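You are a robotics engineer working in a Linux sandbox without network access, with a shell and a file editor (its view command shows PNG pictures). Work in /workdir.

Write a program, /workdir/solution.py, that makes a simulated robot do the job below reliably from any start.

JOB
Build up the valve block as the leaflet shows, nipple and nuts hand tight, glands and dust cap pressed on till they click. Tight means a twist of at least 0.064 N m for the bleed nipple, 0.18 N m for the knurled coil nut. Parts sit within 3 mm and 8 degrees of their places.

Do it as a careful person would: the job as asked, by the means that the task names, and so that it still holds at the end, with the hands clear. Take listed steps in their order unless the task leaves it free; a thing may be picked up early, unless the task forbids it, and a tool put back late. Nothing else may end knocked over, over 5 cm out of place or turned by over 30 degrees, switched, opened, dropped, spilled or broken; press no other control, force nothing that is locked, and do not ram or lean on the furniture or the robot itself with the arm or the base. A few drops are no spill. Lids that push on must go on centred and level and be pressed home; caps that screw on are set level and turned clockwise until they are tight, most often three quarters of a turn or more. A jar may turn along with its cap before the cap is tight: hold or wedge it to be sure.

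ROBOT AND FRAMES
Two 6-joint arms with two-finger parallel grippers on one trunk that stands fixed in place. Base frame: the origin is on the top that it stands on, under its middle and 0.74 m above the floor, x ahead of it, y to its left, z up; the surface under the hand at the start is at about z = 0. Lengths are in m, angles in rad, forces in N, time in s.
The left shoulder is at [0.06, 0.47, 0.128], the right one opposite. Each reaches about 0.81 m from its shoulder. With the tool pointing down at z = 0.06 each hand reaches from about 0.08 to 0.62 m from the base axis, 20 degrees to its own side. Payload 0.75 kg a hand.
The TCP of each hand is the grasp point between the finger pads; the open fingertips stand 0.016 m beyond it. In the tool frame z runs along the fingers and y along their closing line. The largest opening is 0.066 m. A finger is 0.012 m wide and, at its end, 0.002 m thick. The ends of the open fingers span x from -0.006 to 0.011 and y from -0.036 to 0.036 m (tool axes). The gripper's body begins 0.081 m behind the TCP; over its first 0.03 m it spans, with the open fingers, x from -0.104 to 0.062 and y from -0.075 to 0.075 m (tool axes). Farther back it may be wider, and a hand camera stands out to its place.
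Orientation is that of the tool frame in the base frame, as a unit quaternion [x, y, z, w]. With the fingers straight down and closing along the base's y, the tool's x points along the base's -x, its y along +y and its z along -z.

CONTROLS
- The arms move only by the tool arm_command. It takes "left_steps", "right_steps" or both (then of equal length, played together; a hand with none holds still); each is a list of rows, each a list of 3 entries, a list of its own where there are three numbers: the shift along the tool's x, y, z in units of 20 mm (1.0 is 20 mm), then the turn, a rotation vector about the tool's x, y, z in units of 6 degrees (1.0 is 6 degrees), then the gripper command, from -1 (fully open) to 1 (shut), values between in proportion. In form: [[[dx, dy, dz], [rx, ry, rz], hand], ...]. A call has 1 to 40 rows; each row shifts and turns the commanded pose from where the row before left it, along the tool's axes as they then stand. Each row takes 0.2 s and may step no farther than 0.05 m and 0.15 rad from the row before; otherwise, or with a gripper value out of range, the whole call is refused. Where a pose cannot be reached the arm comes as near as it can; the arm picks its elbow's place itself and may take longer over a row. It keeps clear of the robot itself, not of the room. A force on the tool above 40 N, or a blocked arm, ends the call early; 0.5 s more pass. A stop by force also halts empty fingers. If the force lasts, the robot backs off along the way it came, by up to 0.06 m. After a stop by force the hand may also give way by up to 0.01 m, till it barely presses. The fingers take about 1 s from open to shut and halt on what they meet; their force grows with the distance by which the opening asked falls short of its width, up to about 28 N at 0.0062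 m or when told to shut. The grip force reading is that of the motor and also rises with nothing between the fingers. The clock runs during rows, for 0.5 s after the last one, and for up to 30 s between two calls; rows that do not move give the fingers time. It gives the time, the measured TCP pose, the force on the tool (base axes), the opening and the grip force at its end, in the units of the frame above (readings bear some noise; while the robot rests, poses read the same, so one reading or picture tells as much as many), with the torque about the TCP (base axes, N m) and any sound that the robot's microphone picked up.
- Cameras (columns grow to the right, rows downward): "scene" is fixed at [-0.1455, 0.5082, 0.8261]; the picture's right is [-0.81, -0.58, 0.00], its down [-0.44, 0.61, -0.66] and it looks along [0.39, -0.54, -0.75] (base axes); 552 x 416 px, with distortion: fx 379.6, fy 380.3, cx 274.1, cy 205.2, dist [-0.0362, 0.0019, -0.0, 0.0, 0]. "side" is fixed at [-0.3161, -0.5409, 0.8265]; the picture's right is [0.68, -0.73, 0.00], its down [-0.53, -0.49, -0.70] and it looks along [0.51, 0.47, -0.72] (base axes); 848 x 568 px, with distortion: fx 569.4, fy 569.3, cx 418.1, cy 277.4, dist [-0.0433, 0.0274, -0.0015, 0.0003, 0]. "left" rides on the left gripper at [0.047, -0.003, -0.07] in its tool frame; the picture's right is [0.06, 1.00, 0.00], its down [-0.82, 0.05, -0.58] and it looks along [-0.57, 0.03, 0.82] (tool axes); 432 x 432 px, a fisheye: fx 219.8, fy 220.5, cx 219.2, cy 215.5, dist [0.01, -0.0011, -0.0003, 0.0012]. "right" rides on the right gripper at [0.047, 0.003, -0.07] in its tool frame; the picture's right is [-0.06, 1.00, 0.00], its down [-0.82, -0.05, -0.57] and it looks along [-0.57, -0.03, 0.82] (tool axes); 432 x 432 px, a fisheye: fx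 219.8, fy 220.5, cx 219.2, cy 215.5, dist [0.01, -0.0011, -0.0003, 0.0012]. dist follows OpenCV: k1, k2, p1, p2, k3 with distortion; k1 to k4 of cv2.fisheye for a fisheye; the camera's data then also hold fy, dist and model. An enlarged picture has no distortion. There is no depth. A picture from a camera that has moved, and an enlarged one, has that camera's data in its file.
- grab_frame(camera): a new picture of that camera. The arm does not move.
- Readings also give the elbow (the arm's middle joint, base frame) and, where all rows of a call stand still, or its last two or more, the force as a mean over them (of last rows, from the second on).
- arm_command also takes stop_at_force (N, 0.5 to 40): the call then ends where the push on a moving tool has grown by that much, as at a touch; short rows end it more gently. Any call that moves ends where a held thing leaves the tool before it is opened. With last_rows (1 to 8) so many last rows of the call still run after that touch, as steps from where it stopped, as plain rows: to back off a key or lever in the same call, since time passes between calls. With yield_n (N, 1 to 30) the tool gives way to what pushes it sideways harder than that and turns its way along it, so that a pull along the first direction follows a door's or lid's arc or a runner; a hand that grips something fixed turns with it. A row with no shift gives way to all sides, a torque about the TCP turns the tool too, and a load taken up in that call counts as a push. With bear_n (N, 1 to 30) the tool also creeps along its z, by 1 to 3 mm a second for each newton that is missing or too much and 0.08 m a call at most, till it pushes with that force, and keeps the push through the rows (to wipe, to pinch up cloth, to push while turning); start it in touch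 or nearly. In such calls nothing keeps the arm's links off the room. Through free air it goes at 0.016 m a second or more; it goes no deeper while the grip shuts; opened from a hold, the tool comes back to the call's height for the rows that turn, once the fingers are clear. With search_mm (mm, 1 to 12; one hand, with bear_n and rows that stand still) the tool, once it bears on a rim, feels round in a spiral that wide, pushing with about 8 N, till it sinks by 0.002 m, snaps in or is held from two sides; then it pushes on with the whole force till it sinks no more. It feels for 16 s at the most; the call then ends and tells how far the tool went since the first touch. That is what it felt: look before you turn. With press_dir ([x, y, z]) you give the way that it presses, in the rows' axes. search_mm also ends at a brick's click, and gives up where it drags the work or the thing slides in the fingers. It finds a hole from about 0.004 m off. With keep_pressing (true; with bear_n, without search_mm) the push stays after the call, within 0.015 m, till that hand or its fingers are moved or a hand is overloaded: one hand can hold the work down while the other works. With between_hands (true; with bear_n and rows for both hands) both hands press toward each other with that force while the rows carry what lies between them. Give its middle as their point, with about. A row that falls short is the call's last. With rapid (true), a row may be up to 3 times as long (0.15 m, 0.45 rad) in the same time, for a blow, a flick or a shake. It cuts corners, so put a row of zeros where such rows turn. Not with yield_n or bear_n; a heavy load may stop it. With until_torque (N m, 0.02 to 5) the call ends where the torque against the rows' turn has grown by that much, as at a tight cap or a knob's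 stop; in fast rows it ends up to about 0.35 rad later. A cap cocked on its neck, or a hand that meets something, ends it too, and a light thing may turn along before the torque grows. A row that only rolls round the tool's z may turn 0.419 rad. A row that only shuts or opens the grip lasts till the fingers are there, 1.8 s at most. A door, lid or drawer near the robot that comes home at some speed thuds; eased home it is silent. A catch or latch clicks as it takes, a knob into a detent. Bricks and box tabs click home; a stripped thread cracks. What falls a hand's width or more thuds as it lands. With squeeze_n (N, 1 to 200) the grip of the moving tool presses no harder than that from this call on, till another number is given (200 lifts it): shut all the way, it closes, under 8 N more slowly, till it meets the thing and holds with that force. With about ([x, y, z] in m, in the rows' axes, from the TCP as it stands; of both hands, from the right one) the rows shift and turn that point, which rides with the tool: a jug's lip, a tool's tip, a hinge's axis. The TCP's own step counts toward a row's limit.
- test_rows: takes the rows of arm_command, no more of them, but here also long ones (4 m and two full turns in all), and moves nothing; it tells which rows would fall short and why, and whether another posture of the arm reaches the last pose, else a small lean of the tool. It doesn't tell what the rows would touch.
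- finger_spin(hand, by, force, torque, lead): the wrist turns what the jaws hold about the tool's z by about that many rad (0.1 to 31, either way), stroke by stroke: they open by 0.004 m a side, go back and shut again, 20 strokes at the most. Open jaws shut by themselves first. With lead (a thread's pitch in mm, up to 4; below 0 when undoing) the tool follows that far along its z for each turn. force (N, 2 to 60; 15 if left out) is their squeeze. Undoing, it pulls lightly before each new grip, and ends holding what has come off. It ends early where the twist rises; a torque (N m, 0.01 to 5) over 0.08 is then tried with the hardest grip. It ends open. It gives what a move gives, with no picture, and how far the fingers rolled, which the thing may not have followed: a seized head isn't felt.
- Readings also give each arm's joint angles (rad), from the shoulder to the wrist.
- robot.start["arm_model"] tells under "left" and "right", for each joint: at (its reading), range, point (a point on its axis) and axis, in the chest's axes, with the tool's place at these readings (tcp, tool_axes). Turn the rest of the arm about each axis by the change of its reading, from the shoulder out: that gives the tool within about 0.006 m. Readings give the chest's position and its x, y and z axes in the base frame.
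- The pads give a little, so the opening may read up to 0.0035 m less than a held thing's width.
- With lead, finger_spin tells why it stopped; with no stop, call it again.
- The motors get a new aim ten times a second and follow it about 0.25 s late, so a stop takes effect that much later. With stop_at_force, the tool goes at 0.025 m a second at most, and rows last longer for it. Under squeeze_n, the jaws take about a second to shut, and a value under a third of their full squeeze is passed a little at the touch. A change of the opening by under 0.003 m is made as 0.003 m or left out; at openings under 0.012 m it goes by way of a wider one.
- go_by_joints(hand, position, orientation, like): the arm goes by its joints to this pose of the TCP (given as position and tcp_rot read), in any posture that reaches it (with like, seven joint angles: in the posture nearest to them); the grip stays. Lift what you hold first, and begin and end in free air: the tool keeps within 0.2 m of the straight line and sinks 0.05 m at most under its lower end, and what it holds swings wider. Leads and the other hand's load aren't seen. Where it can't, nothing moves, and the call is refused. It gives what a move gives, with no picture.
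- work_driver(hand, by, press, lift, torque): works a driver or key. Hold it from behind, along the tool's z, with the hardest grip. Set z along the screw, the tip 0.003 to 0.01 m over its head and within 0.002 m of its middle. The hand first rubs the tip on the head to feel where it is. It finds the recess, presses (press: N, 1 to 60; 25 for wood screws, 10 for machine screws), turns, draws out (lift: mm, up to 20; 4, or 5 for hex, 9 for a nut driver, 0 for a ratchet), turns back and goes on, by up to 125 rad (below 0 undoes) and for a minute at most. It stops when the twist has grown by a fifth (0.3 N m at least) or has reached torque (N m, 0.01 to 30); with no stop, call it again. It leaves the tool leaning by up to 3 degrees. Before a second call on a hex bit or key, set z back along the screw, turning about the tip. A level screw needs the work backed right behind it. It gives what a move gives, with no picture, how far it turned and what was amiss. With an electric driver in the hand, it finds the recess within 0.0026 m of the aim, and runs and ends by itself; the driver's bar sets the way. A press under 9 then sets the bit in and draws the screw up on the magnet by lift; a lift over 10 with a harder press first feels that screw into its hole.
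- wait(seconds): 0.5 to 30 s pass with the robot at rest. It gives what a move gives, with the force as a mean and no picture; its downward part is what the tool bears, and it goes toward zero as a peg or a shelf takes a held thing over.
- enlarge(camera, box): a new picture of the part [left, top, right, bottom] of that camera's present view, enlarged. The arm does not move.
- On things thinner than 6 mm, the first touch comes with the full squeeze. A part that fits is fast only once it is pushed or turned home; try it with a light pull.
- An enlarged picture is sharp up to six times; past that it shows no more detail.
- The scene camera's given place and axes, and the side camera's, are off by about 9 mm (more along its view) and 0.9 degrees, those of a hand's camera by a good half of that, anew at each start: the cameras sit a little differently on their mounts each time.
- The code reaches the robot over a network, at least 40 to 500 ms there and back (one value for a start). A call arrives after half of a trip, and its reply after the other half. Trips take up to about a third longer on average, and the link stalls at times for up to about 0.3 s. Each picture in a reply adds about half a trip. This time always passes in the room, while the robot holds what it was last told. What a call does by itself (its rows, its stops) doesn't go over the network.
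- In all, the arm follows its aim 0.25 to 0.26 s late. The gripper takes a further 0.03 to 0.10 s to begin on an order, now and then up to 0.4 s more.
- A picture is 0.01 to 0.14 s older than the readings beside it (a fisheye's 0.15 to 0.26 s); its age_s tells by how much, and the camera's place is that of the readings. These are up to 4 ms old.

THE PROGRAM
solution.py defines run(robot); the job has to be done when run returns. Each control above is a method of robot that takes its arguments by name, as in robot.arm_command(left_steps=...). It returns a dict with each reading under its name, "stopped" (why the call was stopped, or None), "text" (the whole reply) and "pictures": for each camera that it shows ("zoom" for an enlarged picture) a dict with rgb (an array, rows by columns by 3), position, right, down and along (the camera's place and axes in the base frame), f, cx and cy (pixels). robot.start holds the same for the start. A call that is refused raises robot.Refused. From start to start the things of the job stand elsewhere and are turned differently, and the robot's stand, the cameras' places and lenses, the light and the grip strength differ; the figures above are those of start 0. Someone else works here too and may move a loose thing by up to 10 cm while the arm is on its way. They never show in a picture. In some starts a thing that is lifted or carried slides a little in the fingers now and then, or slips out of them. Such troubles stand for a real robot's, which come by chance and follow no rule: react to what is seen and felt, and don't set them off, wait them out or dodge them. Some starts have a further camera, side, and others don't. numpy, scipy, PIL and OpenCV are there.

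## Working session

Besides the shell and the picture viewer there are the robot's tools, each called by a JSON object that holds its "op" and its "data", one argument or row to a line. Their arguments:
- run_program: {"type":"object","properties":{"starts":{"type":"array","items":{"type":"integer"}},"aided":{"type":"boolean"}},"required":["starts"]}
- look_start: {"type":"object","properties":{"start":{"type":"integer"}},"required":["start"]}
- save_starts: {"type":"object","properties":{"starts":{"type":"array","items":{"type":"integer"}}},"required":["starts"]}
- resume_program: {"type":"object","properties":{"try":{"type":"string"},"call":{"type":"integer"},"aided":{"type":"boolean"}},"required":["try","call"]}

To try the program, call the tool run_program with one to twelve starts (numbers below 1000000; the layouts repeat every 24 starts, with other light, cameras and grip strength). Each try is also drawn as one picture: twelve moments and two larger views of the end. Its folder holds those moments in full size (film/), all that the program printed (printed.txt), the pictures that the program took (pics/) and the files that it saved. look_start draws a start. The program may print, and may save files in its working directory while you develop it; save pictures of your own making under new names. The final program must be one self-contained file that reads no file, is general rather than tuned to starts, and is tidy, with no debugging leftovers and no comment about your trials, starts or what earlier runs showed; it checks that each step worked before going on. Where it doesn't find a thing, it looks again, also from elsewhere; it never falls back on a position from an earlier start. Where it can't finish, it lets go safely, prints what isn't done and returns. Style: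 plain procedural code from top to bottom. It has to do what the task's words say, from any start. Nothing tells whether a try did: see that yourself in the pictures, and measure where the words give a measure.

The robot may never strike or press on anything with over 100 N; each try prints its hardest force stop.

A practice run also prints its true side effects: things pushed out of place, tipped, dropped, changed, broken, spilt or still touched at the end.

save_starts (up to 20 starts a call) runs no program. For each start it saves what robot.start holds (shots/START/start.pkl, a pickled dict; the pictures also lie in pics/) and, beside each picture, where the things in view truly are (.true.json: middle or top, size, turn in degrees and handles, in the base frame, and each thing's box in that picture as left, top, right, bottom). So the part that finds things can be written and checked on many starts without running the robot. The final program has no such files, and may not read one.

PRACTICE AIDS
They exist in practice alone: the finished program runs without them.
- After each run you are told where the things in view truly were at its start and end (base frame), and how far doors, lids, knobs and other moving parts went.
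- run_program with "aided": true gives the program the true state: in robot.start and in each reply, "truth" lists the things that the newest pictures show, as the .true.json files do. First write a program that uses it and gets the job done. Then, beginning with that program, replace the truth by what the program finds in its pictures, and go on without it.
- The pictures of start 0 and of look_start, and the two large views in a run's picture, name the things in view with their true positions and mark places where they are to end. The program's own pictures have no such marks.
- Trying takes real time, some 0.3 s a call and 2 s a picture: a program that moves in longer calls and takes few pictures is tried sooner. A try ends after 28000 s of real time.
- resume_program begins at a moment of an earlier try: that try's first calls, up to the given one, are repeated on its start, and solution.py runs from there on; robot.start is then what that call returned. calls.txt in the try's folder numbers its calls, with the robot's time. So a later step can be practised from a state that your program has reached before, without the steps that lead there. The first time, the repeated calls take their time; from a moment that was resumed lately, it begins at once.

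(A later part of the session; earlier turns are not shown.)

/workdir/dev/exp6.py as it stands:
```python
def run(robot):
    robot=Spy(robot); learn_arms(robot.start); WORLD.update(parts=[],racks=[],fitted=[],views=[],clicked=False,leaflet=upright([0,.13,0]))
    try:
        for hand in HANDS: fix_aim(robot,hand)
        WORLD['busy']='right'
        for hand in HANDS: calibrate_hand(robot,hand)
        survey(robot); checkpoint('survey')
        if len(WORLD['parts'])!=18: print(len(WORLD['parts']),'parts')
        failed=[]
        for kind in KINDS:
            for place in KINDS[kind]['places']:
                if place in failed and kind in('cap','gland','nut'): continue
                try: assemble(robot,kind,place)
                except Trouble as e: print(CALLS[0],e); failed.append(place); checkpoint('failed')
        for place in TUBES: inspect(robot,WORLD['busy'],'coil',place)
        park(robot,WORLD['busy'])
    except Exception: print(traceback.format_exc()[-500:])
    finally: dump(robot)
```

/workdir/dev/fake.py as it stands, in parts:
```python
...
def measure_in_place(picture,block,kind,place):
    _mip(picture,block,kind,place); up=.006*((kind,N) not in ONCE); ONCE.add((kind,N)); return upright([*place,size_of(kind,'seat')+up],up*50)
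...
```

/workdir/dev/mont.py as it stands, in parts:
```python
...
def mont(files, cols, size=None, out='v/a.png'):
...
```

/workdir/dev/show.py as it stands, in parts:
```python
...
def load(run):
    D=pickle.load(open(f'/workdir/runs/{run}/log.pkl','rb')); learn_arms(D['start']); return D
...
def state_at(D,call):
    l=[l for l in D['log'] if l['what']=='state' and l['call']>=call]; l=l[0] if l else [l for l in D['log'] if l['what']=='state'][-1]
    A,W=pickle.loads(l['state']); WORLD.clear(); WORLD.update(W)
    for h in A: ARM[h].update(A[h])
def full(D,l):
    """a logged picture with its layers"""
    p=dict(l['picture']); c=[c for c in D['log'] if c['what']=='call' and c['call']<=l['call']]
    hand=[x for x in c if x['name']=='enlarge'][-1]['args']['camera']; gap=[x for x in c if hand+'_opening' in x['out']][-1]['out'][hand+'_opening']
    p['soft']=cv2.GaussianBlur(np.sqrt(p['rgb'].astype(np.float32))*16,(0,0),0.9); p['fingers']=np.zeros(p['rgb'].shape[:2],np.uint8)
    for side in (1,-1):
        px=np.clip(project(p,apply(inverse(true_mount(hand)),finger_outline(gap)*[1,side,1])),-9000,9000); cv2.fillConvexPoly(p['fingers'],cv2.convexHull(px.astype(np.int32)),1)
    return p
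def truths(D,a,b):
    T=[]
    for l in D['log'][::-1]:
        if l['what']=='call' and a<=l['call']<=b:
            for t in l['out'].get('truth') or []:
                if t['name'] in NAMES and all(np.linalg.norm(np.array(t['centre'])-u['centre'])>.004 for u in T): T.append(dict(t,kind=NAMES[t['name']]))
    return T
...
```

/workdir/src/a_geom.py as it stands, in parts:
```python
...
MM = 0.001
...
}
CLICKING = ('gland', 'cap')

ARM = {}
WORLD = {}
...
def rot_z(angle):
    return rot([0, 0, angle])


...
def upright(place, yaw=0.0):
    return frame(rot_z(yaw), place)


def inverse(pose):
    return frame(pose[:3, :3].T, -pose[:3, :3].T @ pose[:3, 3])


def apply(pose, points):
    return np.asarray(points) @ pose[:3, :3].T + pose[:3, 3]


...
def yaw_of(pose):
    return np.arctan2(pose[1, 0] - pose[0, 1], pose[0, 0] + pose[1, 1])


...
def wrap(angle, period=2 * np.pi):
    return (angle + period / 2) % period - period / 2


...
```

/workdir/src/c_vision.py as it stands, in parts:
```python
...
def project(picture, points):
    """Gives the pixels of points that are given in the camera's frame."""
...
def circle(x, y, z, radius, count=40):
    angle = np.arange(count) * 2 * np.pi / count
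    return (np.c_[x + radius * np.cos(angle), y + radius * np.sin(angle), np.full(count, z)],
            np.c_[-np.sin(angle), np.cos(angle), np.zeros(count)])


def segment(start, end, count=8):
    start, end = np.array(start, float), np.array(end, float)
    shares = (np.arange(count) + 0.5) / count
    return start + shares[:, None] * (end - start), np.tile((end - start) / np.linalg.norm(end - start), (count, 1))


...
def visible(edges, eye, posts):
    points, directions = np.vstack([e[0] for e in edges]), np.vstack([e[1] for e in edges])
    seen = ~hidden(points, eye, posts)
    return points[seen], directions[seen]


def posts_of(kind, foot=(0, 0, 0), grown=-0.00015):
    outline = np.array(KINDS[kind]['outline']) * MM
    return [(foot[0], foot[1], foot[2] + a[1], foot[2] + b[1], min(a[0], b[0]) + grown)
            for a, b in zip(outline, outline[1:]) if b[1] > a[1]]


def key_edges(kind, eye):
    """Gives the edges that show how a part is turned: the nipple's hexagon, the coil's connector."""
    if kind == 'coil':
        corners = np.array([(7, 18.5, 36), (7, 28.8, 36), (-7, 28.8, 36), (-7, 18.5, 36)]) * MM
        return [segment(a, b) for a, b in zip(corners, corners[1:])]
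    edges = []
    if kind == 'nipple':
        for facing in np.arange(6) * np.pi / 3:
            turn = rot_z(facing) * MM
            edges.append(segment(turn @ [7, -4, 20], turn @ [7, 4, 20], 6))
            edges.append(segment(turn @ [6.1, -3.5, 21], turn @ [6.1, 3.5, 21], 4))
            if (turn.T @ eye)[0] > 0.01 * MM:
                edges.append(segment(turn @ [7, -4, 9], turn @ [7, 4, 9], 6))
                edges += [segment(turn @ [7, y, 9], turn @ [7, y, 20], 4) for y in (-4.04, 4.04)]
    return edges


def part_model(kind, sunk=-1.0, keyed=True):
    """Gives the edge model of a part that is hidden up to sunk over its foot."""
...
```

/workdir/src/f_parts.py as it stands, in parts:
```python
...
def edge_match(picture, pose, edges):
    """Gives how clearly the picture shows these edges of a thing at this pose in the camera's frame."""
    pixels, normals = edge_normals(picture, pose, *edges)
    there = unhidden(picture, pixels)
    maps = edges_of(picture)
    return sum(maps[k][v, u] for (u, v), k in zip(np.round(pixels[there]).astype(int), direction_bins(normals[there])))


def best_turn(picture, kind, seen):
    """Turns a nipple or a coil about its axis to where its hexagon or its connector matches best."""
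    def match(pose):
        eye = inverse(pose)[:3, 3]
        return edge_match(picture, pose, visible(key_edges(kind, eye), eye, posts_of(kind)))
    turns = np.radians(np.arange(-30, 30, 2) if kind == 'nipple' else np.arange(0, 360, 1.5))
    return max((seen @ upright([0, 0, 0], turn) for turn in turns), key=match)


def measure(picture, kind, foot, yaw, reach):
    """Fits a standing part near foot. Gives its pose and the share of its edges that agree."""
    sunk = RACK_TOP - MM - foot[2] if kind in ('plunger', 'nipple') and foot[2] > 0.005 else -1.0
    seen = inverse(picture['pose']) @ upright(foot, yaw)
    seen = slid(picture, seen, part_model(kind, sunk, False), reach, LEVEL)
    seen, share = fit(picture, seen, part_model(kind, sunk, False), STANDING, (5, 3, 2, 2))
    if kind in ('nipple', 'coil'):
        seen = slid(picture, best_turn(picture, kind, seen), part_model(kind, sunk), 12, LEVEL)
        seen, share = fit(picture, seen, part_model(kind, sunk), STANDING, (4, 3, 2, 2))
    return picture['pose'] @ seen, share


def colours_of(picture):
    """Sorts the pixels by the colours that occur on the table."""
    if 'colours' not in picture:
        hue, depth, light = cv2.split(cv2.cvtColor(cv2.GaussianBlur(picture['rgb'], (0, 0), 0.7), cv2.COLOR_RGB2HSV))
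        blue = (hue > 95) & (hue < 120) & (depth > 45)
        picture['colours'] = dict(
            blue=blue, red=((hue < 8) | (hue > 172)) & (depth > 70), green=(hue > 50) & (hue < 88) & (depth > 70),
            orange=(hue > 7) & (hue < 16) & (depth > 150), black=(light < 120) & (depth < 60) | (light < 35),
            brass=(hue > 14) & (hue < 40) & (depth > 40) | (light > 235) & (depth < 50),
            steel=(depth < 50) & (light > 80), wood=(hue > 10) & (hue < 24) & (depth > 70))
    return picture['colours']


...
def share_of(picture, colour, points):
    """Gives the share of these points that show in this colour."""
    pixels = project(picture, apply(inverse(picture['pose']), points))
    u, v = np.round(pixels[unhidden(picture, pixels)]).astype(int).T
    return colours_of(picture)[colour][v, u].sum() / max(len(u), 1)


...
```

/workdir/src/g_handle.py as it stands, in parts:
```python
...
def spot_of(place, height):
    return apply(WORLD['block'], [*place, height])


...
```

```bash
cd /workdir/dev; python3 stat.py '^ *\d+ (coil|failed).*coil' $(cd ../runs; ls -d 015*) | sed -e 's/e[0-9.]*\/[-+][0-9]* //g; s/ look[0-9.]* d[0-9]*//g' | cut -c1-420
```

```text
0  626 coil [573 coil r l+0.00 c0.7 dn0/-0 w37 | h0.70(0,1,0) SEEN(m1.22 c1.0 dz+1 y+170) r l+0.00 c1.4 dn1/-0 w37 SEEN(m1.13 c1.0 dz-1 y-169) r l+0.00 c1.4 dn1/+1 w37 SEEN(m1.00 c1.0 dz-0 y+3) 
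0  694 coil [637 coil r l+0.25 c2.7 dn2/+0 w37 | h0.68(0,1,0) SEEN(m1.18 c1.0 dz+1 y-180) r l+0.25 c4.6 dn1/-0 w37 SEEN(m1.08 c0.9 dz-0 y+180) r l+0.38 c3.9 dn2/+1 w37 SEEN(m1.15 c1.0 dz-1 y-1) 
0  789 coil [712 coil r l+0.38 c2.9 dn14/+12 w33 | h0.75(0,1,-0) SEEN(m1.19 c1.0 dz+0 y-173) r l+0.00 c3.3 dn1/-1 w37 SEEN(m1.05 c0.9 dz+0 y+176) r l+0.00 c3.7 dn0/-1 w37 SEEN(m1.15 c1.0 dz-1 y+0) 
1  699 failed [580 coil r l+0.00 c0.7 dn0/+0 w37 | h0.61(0,0,1) SEEN(m1.22 c1.0 dz+0 y-127) r l+0.00 c1.2 dn1/+1 w36 SEEN(m0.93 c1.0 dz+0 y-11) r l+0.00 c1.0 dn0/+1 w37 SEEN(m0.74 c0.9 dz+1 y-6) r l+0.00 c1.2 dn0/+0 w37 SEEN(m0.65 c1.0 dz+2 y+99) r l+0.00 c1.0 dn0/+0 w37 SEEN(m1.25 c1.0 dz-0 y+51) r l+0.00 c1.1 dn2/-1 w37 SEEN(m1.25 c1.0 dz+0 y+163) r l+0.00 c1.3 dn1/-1 w36 SEEN(m0.78 c1.0 dz+1 y-160) 
1  731 coil [703 coil r l+0.00 c1.2 dn0/-0 w37 | h0.66(1,0,0) SEEN(m1.10 c0.9 dz-0 y-0) 
1  761 coil [736 coil r l+0.25 c2.2 dn1/-0 w37 | h0.76(-0,1,-0) SEEN(m1.23 c1.0 dz-0 y-1) 
10  794 coil [720 coil r l+0.00 c0.7 dn1/-1 w37 | h0.68(-0,1,-0) SEEN(m1.30 c1.0 dz+0 y-147) TROUBLE@758 the fingers missed it SEEN(m1.25 c1.0 dz+0 y-128) r l+0.00 c1.2 dn1/+0 w37 SEEN(m1.17 c1.0 dz+1 y+140) r l+0.00 c1.2 dn1/+1 w37 SEEN(m1.25 c1.0 dz+1 y-1) 
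10  884 coil [798 coil r l-0.12 c2.0 dn1/+0 w37 | h0.71(-0,1,-0) SEEN(m1.27 c1.0 dz+2 y-98) r l-0.12 c2.1 dn0/+0 w37 SEEN(m1.28 c1.0 dz+1 y+98) r l-0.12 c2.1 dn1/+1 w37 SEEN(m1.18 c1.0 dz+0 y-98) r l-0.12 c2.1 dn1/+1 w37 SEEN(m1.24 c1.0 dz+0 y+99) r l-0.12 c2.1 dn1/+0 w37 SEEN(m1.18 c1.0 dz-0 y+0) 
10  915 coil [888 coil r l-0.12 c2.2 dn2/+1 w37 | h0.62(-3,1,-0) SEEN(m1.06 c0.9 dz+1 y+2) 
12  777 coil [720 coil l l+0.00 c0.7 dn1/-1 w38 | h0.64(1,2,0) | h0.64(-0,0,0) | h0.61(-0,0,0) SEEN(m1.06 c0.9 dz-0 y+2) 
12  810 coil [781 coil l l-0.12 c1.7 dn1/-1 w38 | h0.57(0,1,0) SEEN(m1.15 c1.0 dz+0 y+1) 
12  839 coil [814 coil l l+0.12 c1.6 dn1/-1 w38 | h0.64(0,1,0) SEEN(m1.05 c0.9 dz-0 y+0) 
13  688 coil [634 coil r l+0.00 c0.7 dn1/+1 w37 | h0.69(-0,1,0) | h0.69(0,0,-1) | h0.70(0,0,-1) SEEN(m1.10 c1.0 dz+2 y-1) 
13  786 coil [692 coil r l-0.12 c1.6 dn2/-1 w37 | h0.73(-0,-0,0) SEEN(m1.20 c1.0 dz+2 y-100) r l-0.12 c2.1 dn1/-1 w37 SEEN(m1.15 c0.9 dz+0 y+100) r l-0.12 c2.1 dn1/-0 w37 SEEN(m1.18 c1.0 dz+2 y-98) r l-0.12 c2.1 dn0/-1 w37 SEEN(m1.19 c0.9 dz-0 y+99) r l-0.12 c2.1 dn1/+1 w37 SEEN(m1.22 c1.0 dz-0 y-0) 
13  816 coil [790 coil r l+0.12 c1.8 dn1/-0 w37 | h0.60(-0,1,0) SEEN(m1.24 c1.0 dz+1 y-0) 
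2  615 coil [591 coil r l+0.00 c0.7 dn1/-1 w37 | h0.68(1,0,0) SEEN(m1.22 c1.0 dz+0 y+2) 
2  740 failed [619 coil r l-0.12 c1.6 dn1/-1 w37 | h0.69(1,1,0) SEEN(m1.10 c1.0 dz+0 y-99) r l-0.12 c2.1 dn0/+1 w37 SEEN(m1.11 c0.9 dz+0 y+101) r l-0.12 c2.2 dn0/-0 w37 SEEN(m1.14 c1.0 dz-1 y-100) r l-0.12 c2.2 dn1/+1 w37 SEEN(m1.09 c0.9 dz+1 y+101) r l-0.12 c2.2 dn1/-0 w37 SEEN(m1.17 c1.0 dz-0 y-98) r l-0.12 c2.1 dn1/-1 w36 SEEN(m1.09 c0.9 dz+0 y+104) r l-0.12 c2.2 dn0/+0 w37 SEEN(m1.15 c1.0 dz-1 y-100) 
2  769 coil [744 coil r l+0.12 c1.8 dn0/-1 w37 | h0.68(-0,-0,0) SEEN(m1.18 c1.0 dz-1 y-1) 
3 1214 coil [1185 coil r l-0.12 c1.6 dn1/+1 w37 | h0.65(-1,0,0) SEEN(m1.06 c0.9 dz-4 y+0) 
3 1245 coil [1219 coil l l-0.12 c1.6 dn0/-1 w37 | h0.62(1,2,0) SEEN(m1.10 c0.9 dz-0 y+1) 
3 1276 coil [1249 coil l l+0.12 c1.7 dn1/+0 w37 | h0.58(0,1,0) SEEN(m1.00 c0.9 dz-5 y-2) 
4  846 coil [822 coil r l+0.00 c1.2 dn1/-0 w38 | h0.62(1,1,0) SEEN(m1.08 c0.9 dz-0 y+2) 
4  884 coil [853 coil r l-0.12 c2.2 dn0/+0 w38 | h0.65(1,1,-0) SEEN(m1.06 c0.9 dz-0 y+2) 
4  958 coil [914 coil r l+0.38 c2.4 dn2/-0 w37 | h0.80(0,1,1) SEEN(m1.16 c1.0 dz+2 y+0) 
5 1847 coil [1821 coil r l+0.00 c1.2 dn1/+0 w37 | h0.75(-1,-0,0) SEEN(m1.07 c0.9 dz-4 y+1) 
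5 1880 coil [1852 coil l l-0.12 c1.6 dn1/+0 w37 | h0.61(0,2,0) SEEN(m0.90 c0.9 dz+2 y+3) 
5 1910 coil [1884 coil l l+0.12 c1.4 dn2/-0 w37 | h0.59(-0,1,-0) SEEN(m1.02 c0.9 dz+1 y+1) 
6  656 coil [598 coil r l+0.00 c1.1 dn2/-1 w38 | h0.73(0,2,0) SEEN(m1.15 c1.0 dz+1 y+169) r l+0.00 c1.3 dn0/+0 w37 SEEN(m1.09 c1.0 dz-1 y-169) r l+0.00 c1.4 dn1/+0 w38 SEEN(m1.08 c1.0 dz-0 y+2) 
6  731 coil [660 coil r l-0.12 c1.6 dn1/-1 w38 TROUBLE@668  6 : the held thing left the too SEEN(m0.31 c0.6 dz+11 y-100) SURVEY5 [705 coil r l-0.12 c1.6 dn1/+0 w38 | h0.70(-0,1,0) SEEN(m1.21 c1.0 dz+1 y+1) 
6  847 failed [735 coil r l+0.12 c2.0 dn0/+1 w38 | h0.70(-1,2,0) SEEN(m1.23 c1.0 dz+2 y-179) r l+0.25 c4.2 dn1/+1 w38 SEEN(m1.18 c1.0 dz-0 y+178) r l+0.38 c4.6 dn1/-1 w38 SEEN(m1.22 c1.0 dz+1 y-156) r l+0.12 c2.1 dn1/+1 w36 SEEN(m1.14 c0.9 dz+0 y+163) r l+0.12 c2.2 dn1/+1 w37 SEEN(m1.20 c1.0 dz+0 y-6) r l+0.12 c2.1 dn1/+1 w38 SEEN(m1.19 c1.0 dz+0 y-175) r l+0.00 c3.7 dn1/-0 w37 SEEN(m1.13 c0.9 dz+0 y+176) 
8  594 coil [569 coil r l+0.00 c0.7 dn1/-0 w38 | h0.62(-0,1,-0) SEEN(m1.25 c1.0 dz+1 y+2) 
8  628 coil [601 coil r l-0.25 c2.2 dn1/-0 w37 | h0.57(-1,1,0) SEEN(m0.95 c1.0 dz+1 y+3) 
8 1184 failed TROUBLE@726 it is out of reach SEEN(m0.12 c0.1 dz+10 y+177) SURVEY3 TROUBLE@855 it is out of reach SEEN(m0.14 c0.2 dz+13 y+132) SURVEY3 TROUBLE@984 it is out of reach SEEN(m0.14 c0.2 dz+9 y-72) SURVEY3 [1019 coil r l+0.38 c8.7 dn2/-1 w38 | h0.63(1,1,-0) SEEN(m1.23 c1.0 dz-5 y-144) TROUBLE@1147  2 : the force on the tool passe SEEN(m1.12 c1.0 dz-4 y-102) TROUBLE@1163  2 : the force on the tool passe SEEN
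9  624 coil [549 coil r l+0.00 c0.8 dn1/-1 w38 | h0.61(0,0,0) SEEN(m1.22 c1.0 dz+1 y+68) TROUBLE@588 the fingers missed it SEEN(m0.98 c0.9 dz+1 y+8) r l+0.00 c1.0 dn1/-1 w38 SEEN(m1.22 c1.0 dz+0 y+69) TROUBLE@619 the fingers missed it SEEN(m1.01 c0.9 dz+1 y+2) 
9  655 coil [628 coil r l+0.12 c2.0 dn1/-1 w38 | h0.64(-0,1,0) SEEN(m1.19 c1.0 dz-1 y-0) 
9  815 coil [713 coil r l+0.12 c5.1 dn1/-1 w38 | h0.49(1,1,0) SEEN(m1.35 c1.0 dz-0 y-144) TROUBLE@792  2 : the force on the tool passe SEEN(m1.18 c1.0 dz+0 y-99) TROUBLE@808  2 : the force on the tool passe SEEN(m1.07 c1.0 dz+0 y+4) 
```

```bash
cd /workdir && cat > t38.py <<'EOF'
from dev.show import *
from dev.mont import mont
ims=[]
for a in sys.argv[2:]:
    s,c=a.split(':'); D=load(sys.argv[1]+'_start'+s); L=[l for l in D['log'] if 'picture' in l and l['call']>=int(c.rstrip('albh')) and l['what'][0]==c[-1]]
    l=L[0]; p=l['picture']; im=p['rgb'][...,::-1].copy(); pose=l.get('pose')
    if l['what']=='after': pose=l['block']@[x for x in D['log'] if x['what']=='seen' and x['call']==l['call']][0]['local']
    seen=inverse(p['pose'])@pose; WORLD['fitted']=l['fitted']; pts,_=(block_model if l['what']=='block' else part_model(l['kind']))(inverse(seen)[:3,3])
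    for u in project(p,apply(seen,pts)): cv2.circle(im,tuple(np.round(u).astype(int)),1,(255,0,255),-1)
    cv2.putText(im,'%s %d'%(s,l['call']),(3,20),0,.7,(0,255,255),2); ims.append(im)
mont(ims,min(4,len(ims)),400)
EOF
python3 t38.py 015 0:590a 1:595a 2:640a 10:740a 9:570a 6:750a 2:610a 13:780a
```

```text
(no output)
```

View /workdir/v/a.png

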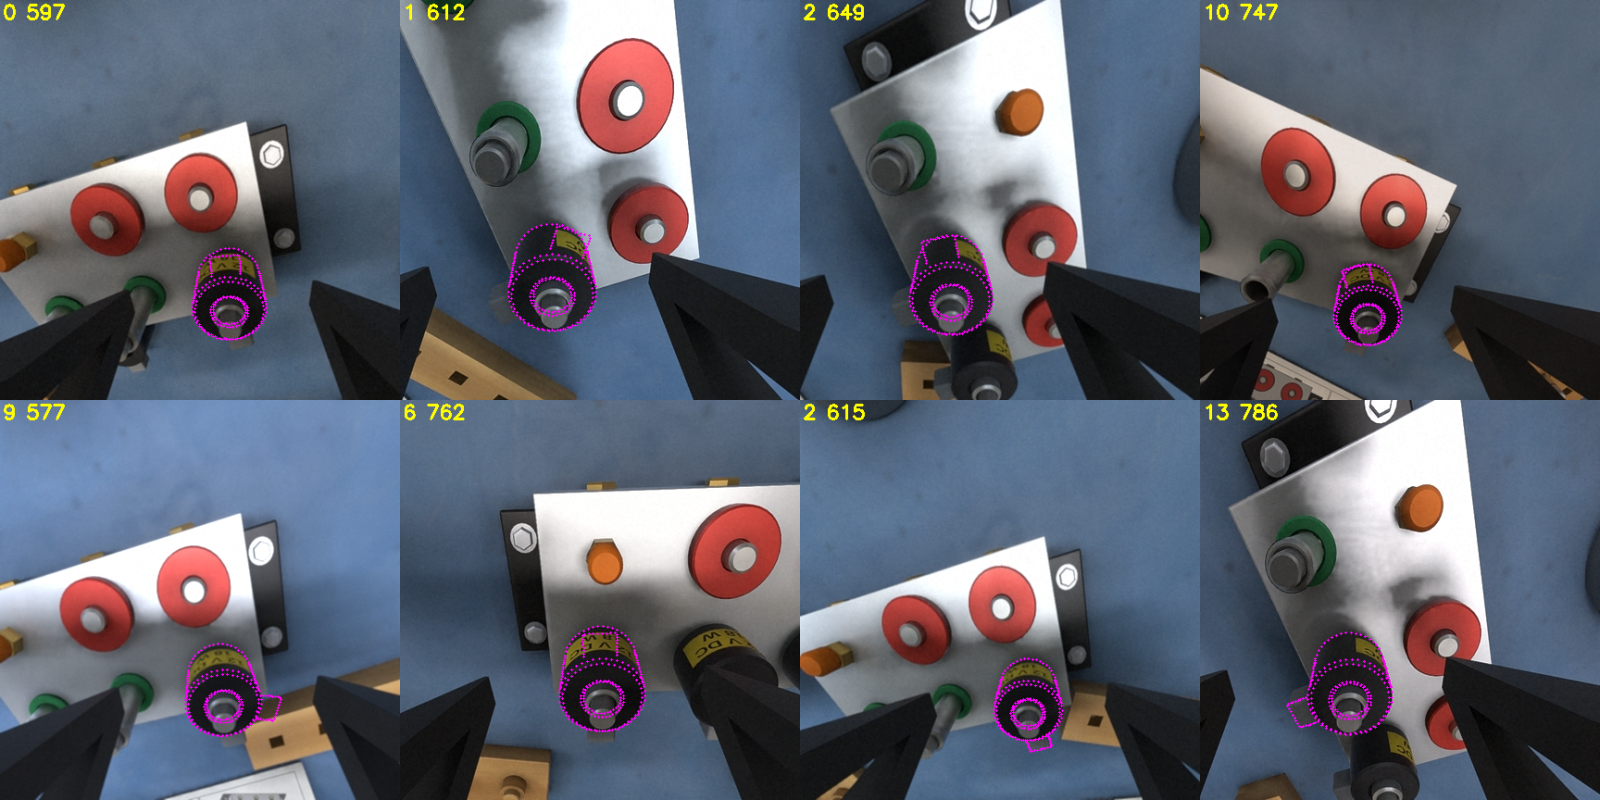

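```bash
cd /workdir && cat > t39.py <<'EOF'
from dev.show import *
ims=[]
for s in (0,1,2,4,6,9,10,12,13):
    D=load('015_start%d'%s)
    for l in D['log']:
        if l['what']=='look' and l['kind']=='coil' and len(ims)<16:
            p=l['picture']; a,z=np.meshgrid(np.radians(np.arange(0,360,.5)),np.arange(42,-2,-.5)*MM)
            P=np.c_[.019*np.cos(a.ravel()),.019*np.sin(a.ravel()),z.ravel()]; seen=inverse(p['pose'])@l['pose']; eye=inverse(seen)[:3,3]
            g=project(p,apply(seen,P)).astype(np.float32).reshape(*a.shape,2); im=cv2.remap(p['rgb'],g[...,0],g[...,1],cv2.INTER_LINEAR)
            im[(np.cos(a)*eye[0]+np.sin(a)*eye[1])<.021]=0
            for d in range(0,360,30): im[:6,d*2]=255
            for zz in range(0,41,10): im[(42-zz)*2,::8]=255
            ims.append(im[...,::-1])
cv2.imwrite('v/a.png',np.hstack([np.vstack(ims[:8]),np.vstack(ims[8:16])]))
EOF
python3 t39.py
```

```text
(no output)
```

View /workdir/v/a.png

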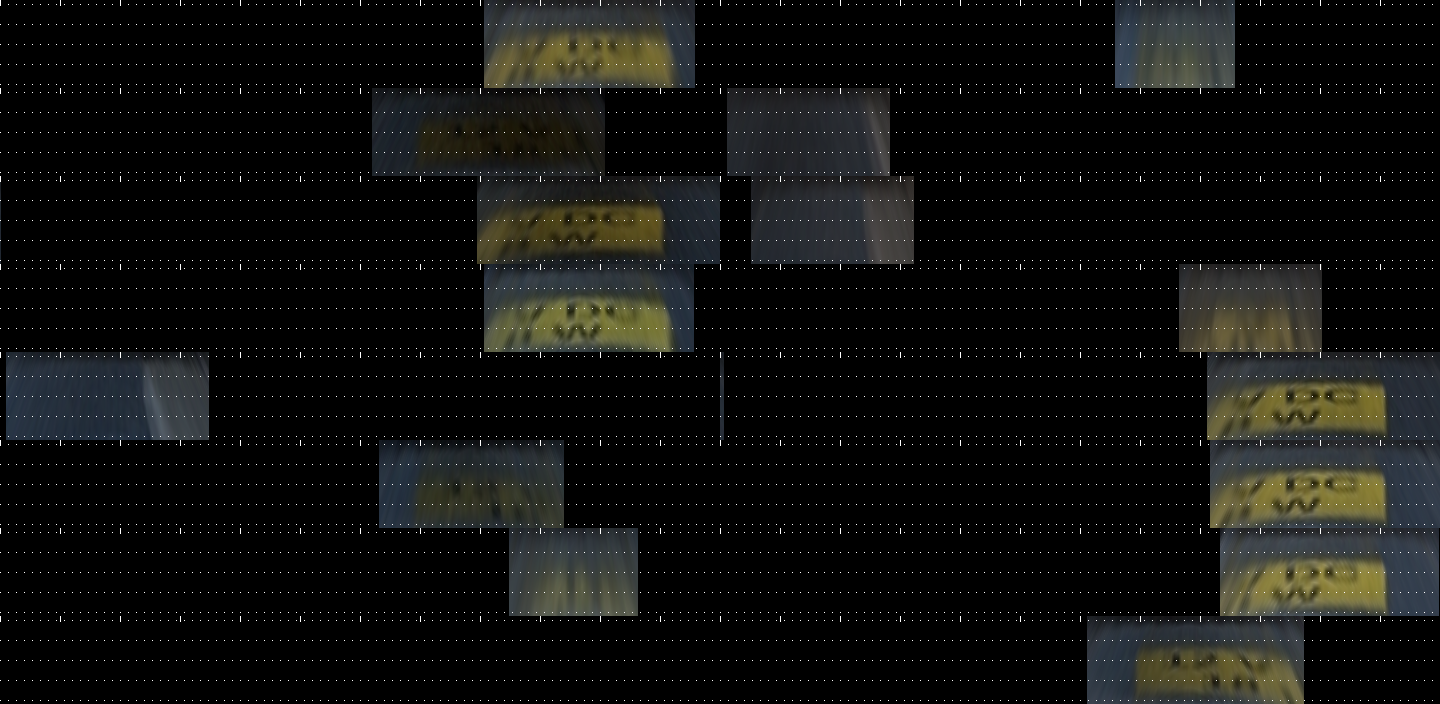

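```bash
cd /workdir && python3 - <<'EOF'
from dev.sub import *
sub('src/c_vision.py',
"""the nipple's hexagon, the coil's connector.""","""the nipple's hexagon, the coil's connector and label.""",
"""        return [segment(a, b) for a, b in zip(corners, corners[1:])]
""","""        label = [rot_z(side * LABEL) @ np.array([(0, 0), (-19.1, -19.1), (3, 24)]) * MM for side in (-1, 1)]
        return [segment(a, b) for a, b in [*zip(corners, corners[1:]), *[ends.T for ends in label]]]
""")
sub('src/a_geom.py',"CLICKING = ('gland', 'cap')\n","CLICKING = ('gland', 'cap')\nLABEL = np.radians(62)      # how far a coil's label reaches to either side, opposite the connector\n")
cut('src/f_parts.py','def best_turn','def measure','''def best_turn(picture, kind, seen):
    """Turns a nipple or a coil about its axis to where its hexagon, or its connector and label, match best."""
    def match(pose):
        eye = inverse(pose)[:3, 3]
        edges = edge_match(picture, pose, visible(key_edges(kind, eye), eye, posts_of(kind)))
        if kind == 'nipple':
            return edges
        wall = np.vstack([circle(0, 0, z, 0.019, 72)[0] for z in (0.006, 0.013, 0.02)])
        wall = wall[(wall[:, :2] @ eye[:2] > 0.019 * 0.028)]
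        label = wall[wall[:, 1] < -0.019 * np.cos(LABEL)]
        yellow = share_of(picture, 'yellow', apply(picture['pose'] @ pose, label))
        grey = share_of(picture, 'grey', apply(picture['pose'] @ pose, circle(0, 0.024, 0.036, 0.003, 8)[0]))
        return edges / 24 * (0.4 + 0.6 * grey) + 2 * (yellow - 0.3) * len(label) / (len(wall) + 20)
    turns = np.radians(np.arange(-30, 30, 2) if kind == 'nipple' else np.arange(0, 360, 1.5))
    return max((seen @ upright([0, 0, 0], turn) for turn in turns), key=match)


''')
sub('src/f_parts.py',"wood=(hue > 10)","grey=depth < 55, yellow=(hue > 17) & (hue < 42) & (depth > 80),\n            wood=(hue > 10)")
sub('src/f_parts.py',"    pixels = project(picture, apply(inverse(picture['pose']), points))\n    u, v","    pixels = project(picture, apply(inverse(picture['pose']), points.reshape(-1, 3)))\n    u, v")
EOF
cat > t40.py <<'EOF'
from dev.show import *
for run in sys.argv[1:]:
    D=load(run); A=[];B=[]
    for l in D['log']:
        if l['what'] not in('after','look') or l['kind']!='coil': continue
        state_at(D,l['call']); WORLD['fitted']=l['fitted']; p=full(D,l); T=[t for t in truths(D,l['call']-1,l['call']) if t['kind']=='coil']
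        foot=l['foot'] if l['what']=='look' else spot_of(l['place'],0)
        t=min(T,key=lambda t:np.linalg.norm(t['centre'][:2]-foot[:2])) if T else None
        if t is None or np.linalg.norm(t['centre'][:2]-foot[:2])>.03: continue
        if l['what']=='look': pose,sh=measure(p,'coil',foot,0,90); y=yaw_of(pose)-yaw_of(WORLD['block']); out=A
        else:
            loc=measure_in_place(p,l['block'],'coil',l['place']); out=B
            if loc is None: out.append('none'); continue
            y=yaw_of(loc)
        ty=np.radians(t['yaw'])-np.sign(yaw_of(WORLD['block']))*np.pi/2
        out.append('%+.0f'%np.degrees(wrap(y-ty)))
    print(run[9:],'look',*A,'| after',*B)
EOF
python3 t40.py 015_start{0,1,2,4,6,9} > /tmp/a.txt & python3 t40.py 015_start{3,5,8,10,12,13}; wait; cat /tmp/a.txt
```

```text
3 look -0 -1 +1 | after +1 +0 -2 -4 -3 -1
5 look -0 -2 +0 | after +0 +2 -0 -3 none none
8 look -1 -0 +0 | after +1 -0 +0 +69 +4 +3 +65 none +1
10 look -0 -1 -2 | after -0 -1 +1 -0 -2 -1 -1 -1 -1 +32 none -1 none
12 look -2 -3 +1 | after +1 -2 +0 none none none
13 look -0 +1 -2 | after +0 -2 -1 +75 -2 -1 -0 none none none
0 look -1 -0 -0 | after +1 +0 +1 +0 +1 +0 -0 -0 +0 none none -2
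1 look -1 -3 +0 | after -2 +3 +4 +3 -1 +1 +3 -0 +0 +0 none none
2 look +0 -2 -1 | after +1 -2 -1 -1 -2 -1 -1 -1 -0 +67 -1 none
4 look -3 -2 +0 | after -1 -1 +1 none none none
6 look -0 -1 -0 +1 | after -1 -2 +0 -1 -0 +0 +0 +0 -0 +0 +1 none none +1
9 look -1 +1 -0 | after +1 -2 +0 -3 -0 +0 -1 -2 none none -1
```

```bash
cd /workdir; ls; wc -l src/*.py dev/wrap.py dev/exp6.py; cat mk.sh
```

```text
__pycache__
dev
mk.sh
pics
runs
shots
solution.py
src
start0
t1.py
t10.py
t11.py
t12.py
t13.py
t14.py
t15.py
t16.py
t17.py
t18.py
t19.py
t2.py
t20.py
t21.py
t22.py
t23.py
t24.py
t25.py
t26.py
t27.py
t28.py
t29.py
t3.py
t30.py
t31.py
t32.py
t33.py
t34.py
t35.py
t36.py
t37.py
t38.py
t39.py
t4.py
t40.py
t5.py
t6.py
t7.py
t8.py
t9.py
v
  127 src/a_geom.py
  302 src/b_arm.py
  270 src/c_vision.py
  138 src/d_room.py
   95 src/e_block.py
  177 src/f_parts.py
  388 src/g_handle.py
   86 src/h_check.py
   37 dev/wrap.py
   18 dev/exp6.py
 1638 total
#!/bin/bash
cd /workdir; cat src/*.py dev/wrap.py dev/$1.py > solution.py; python3 -m py_compile solution.py
```

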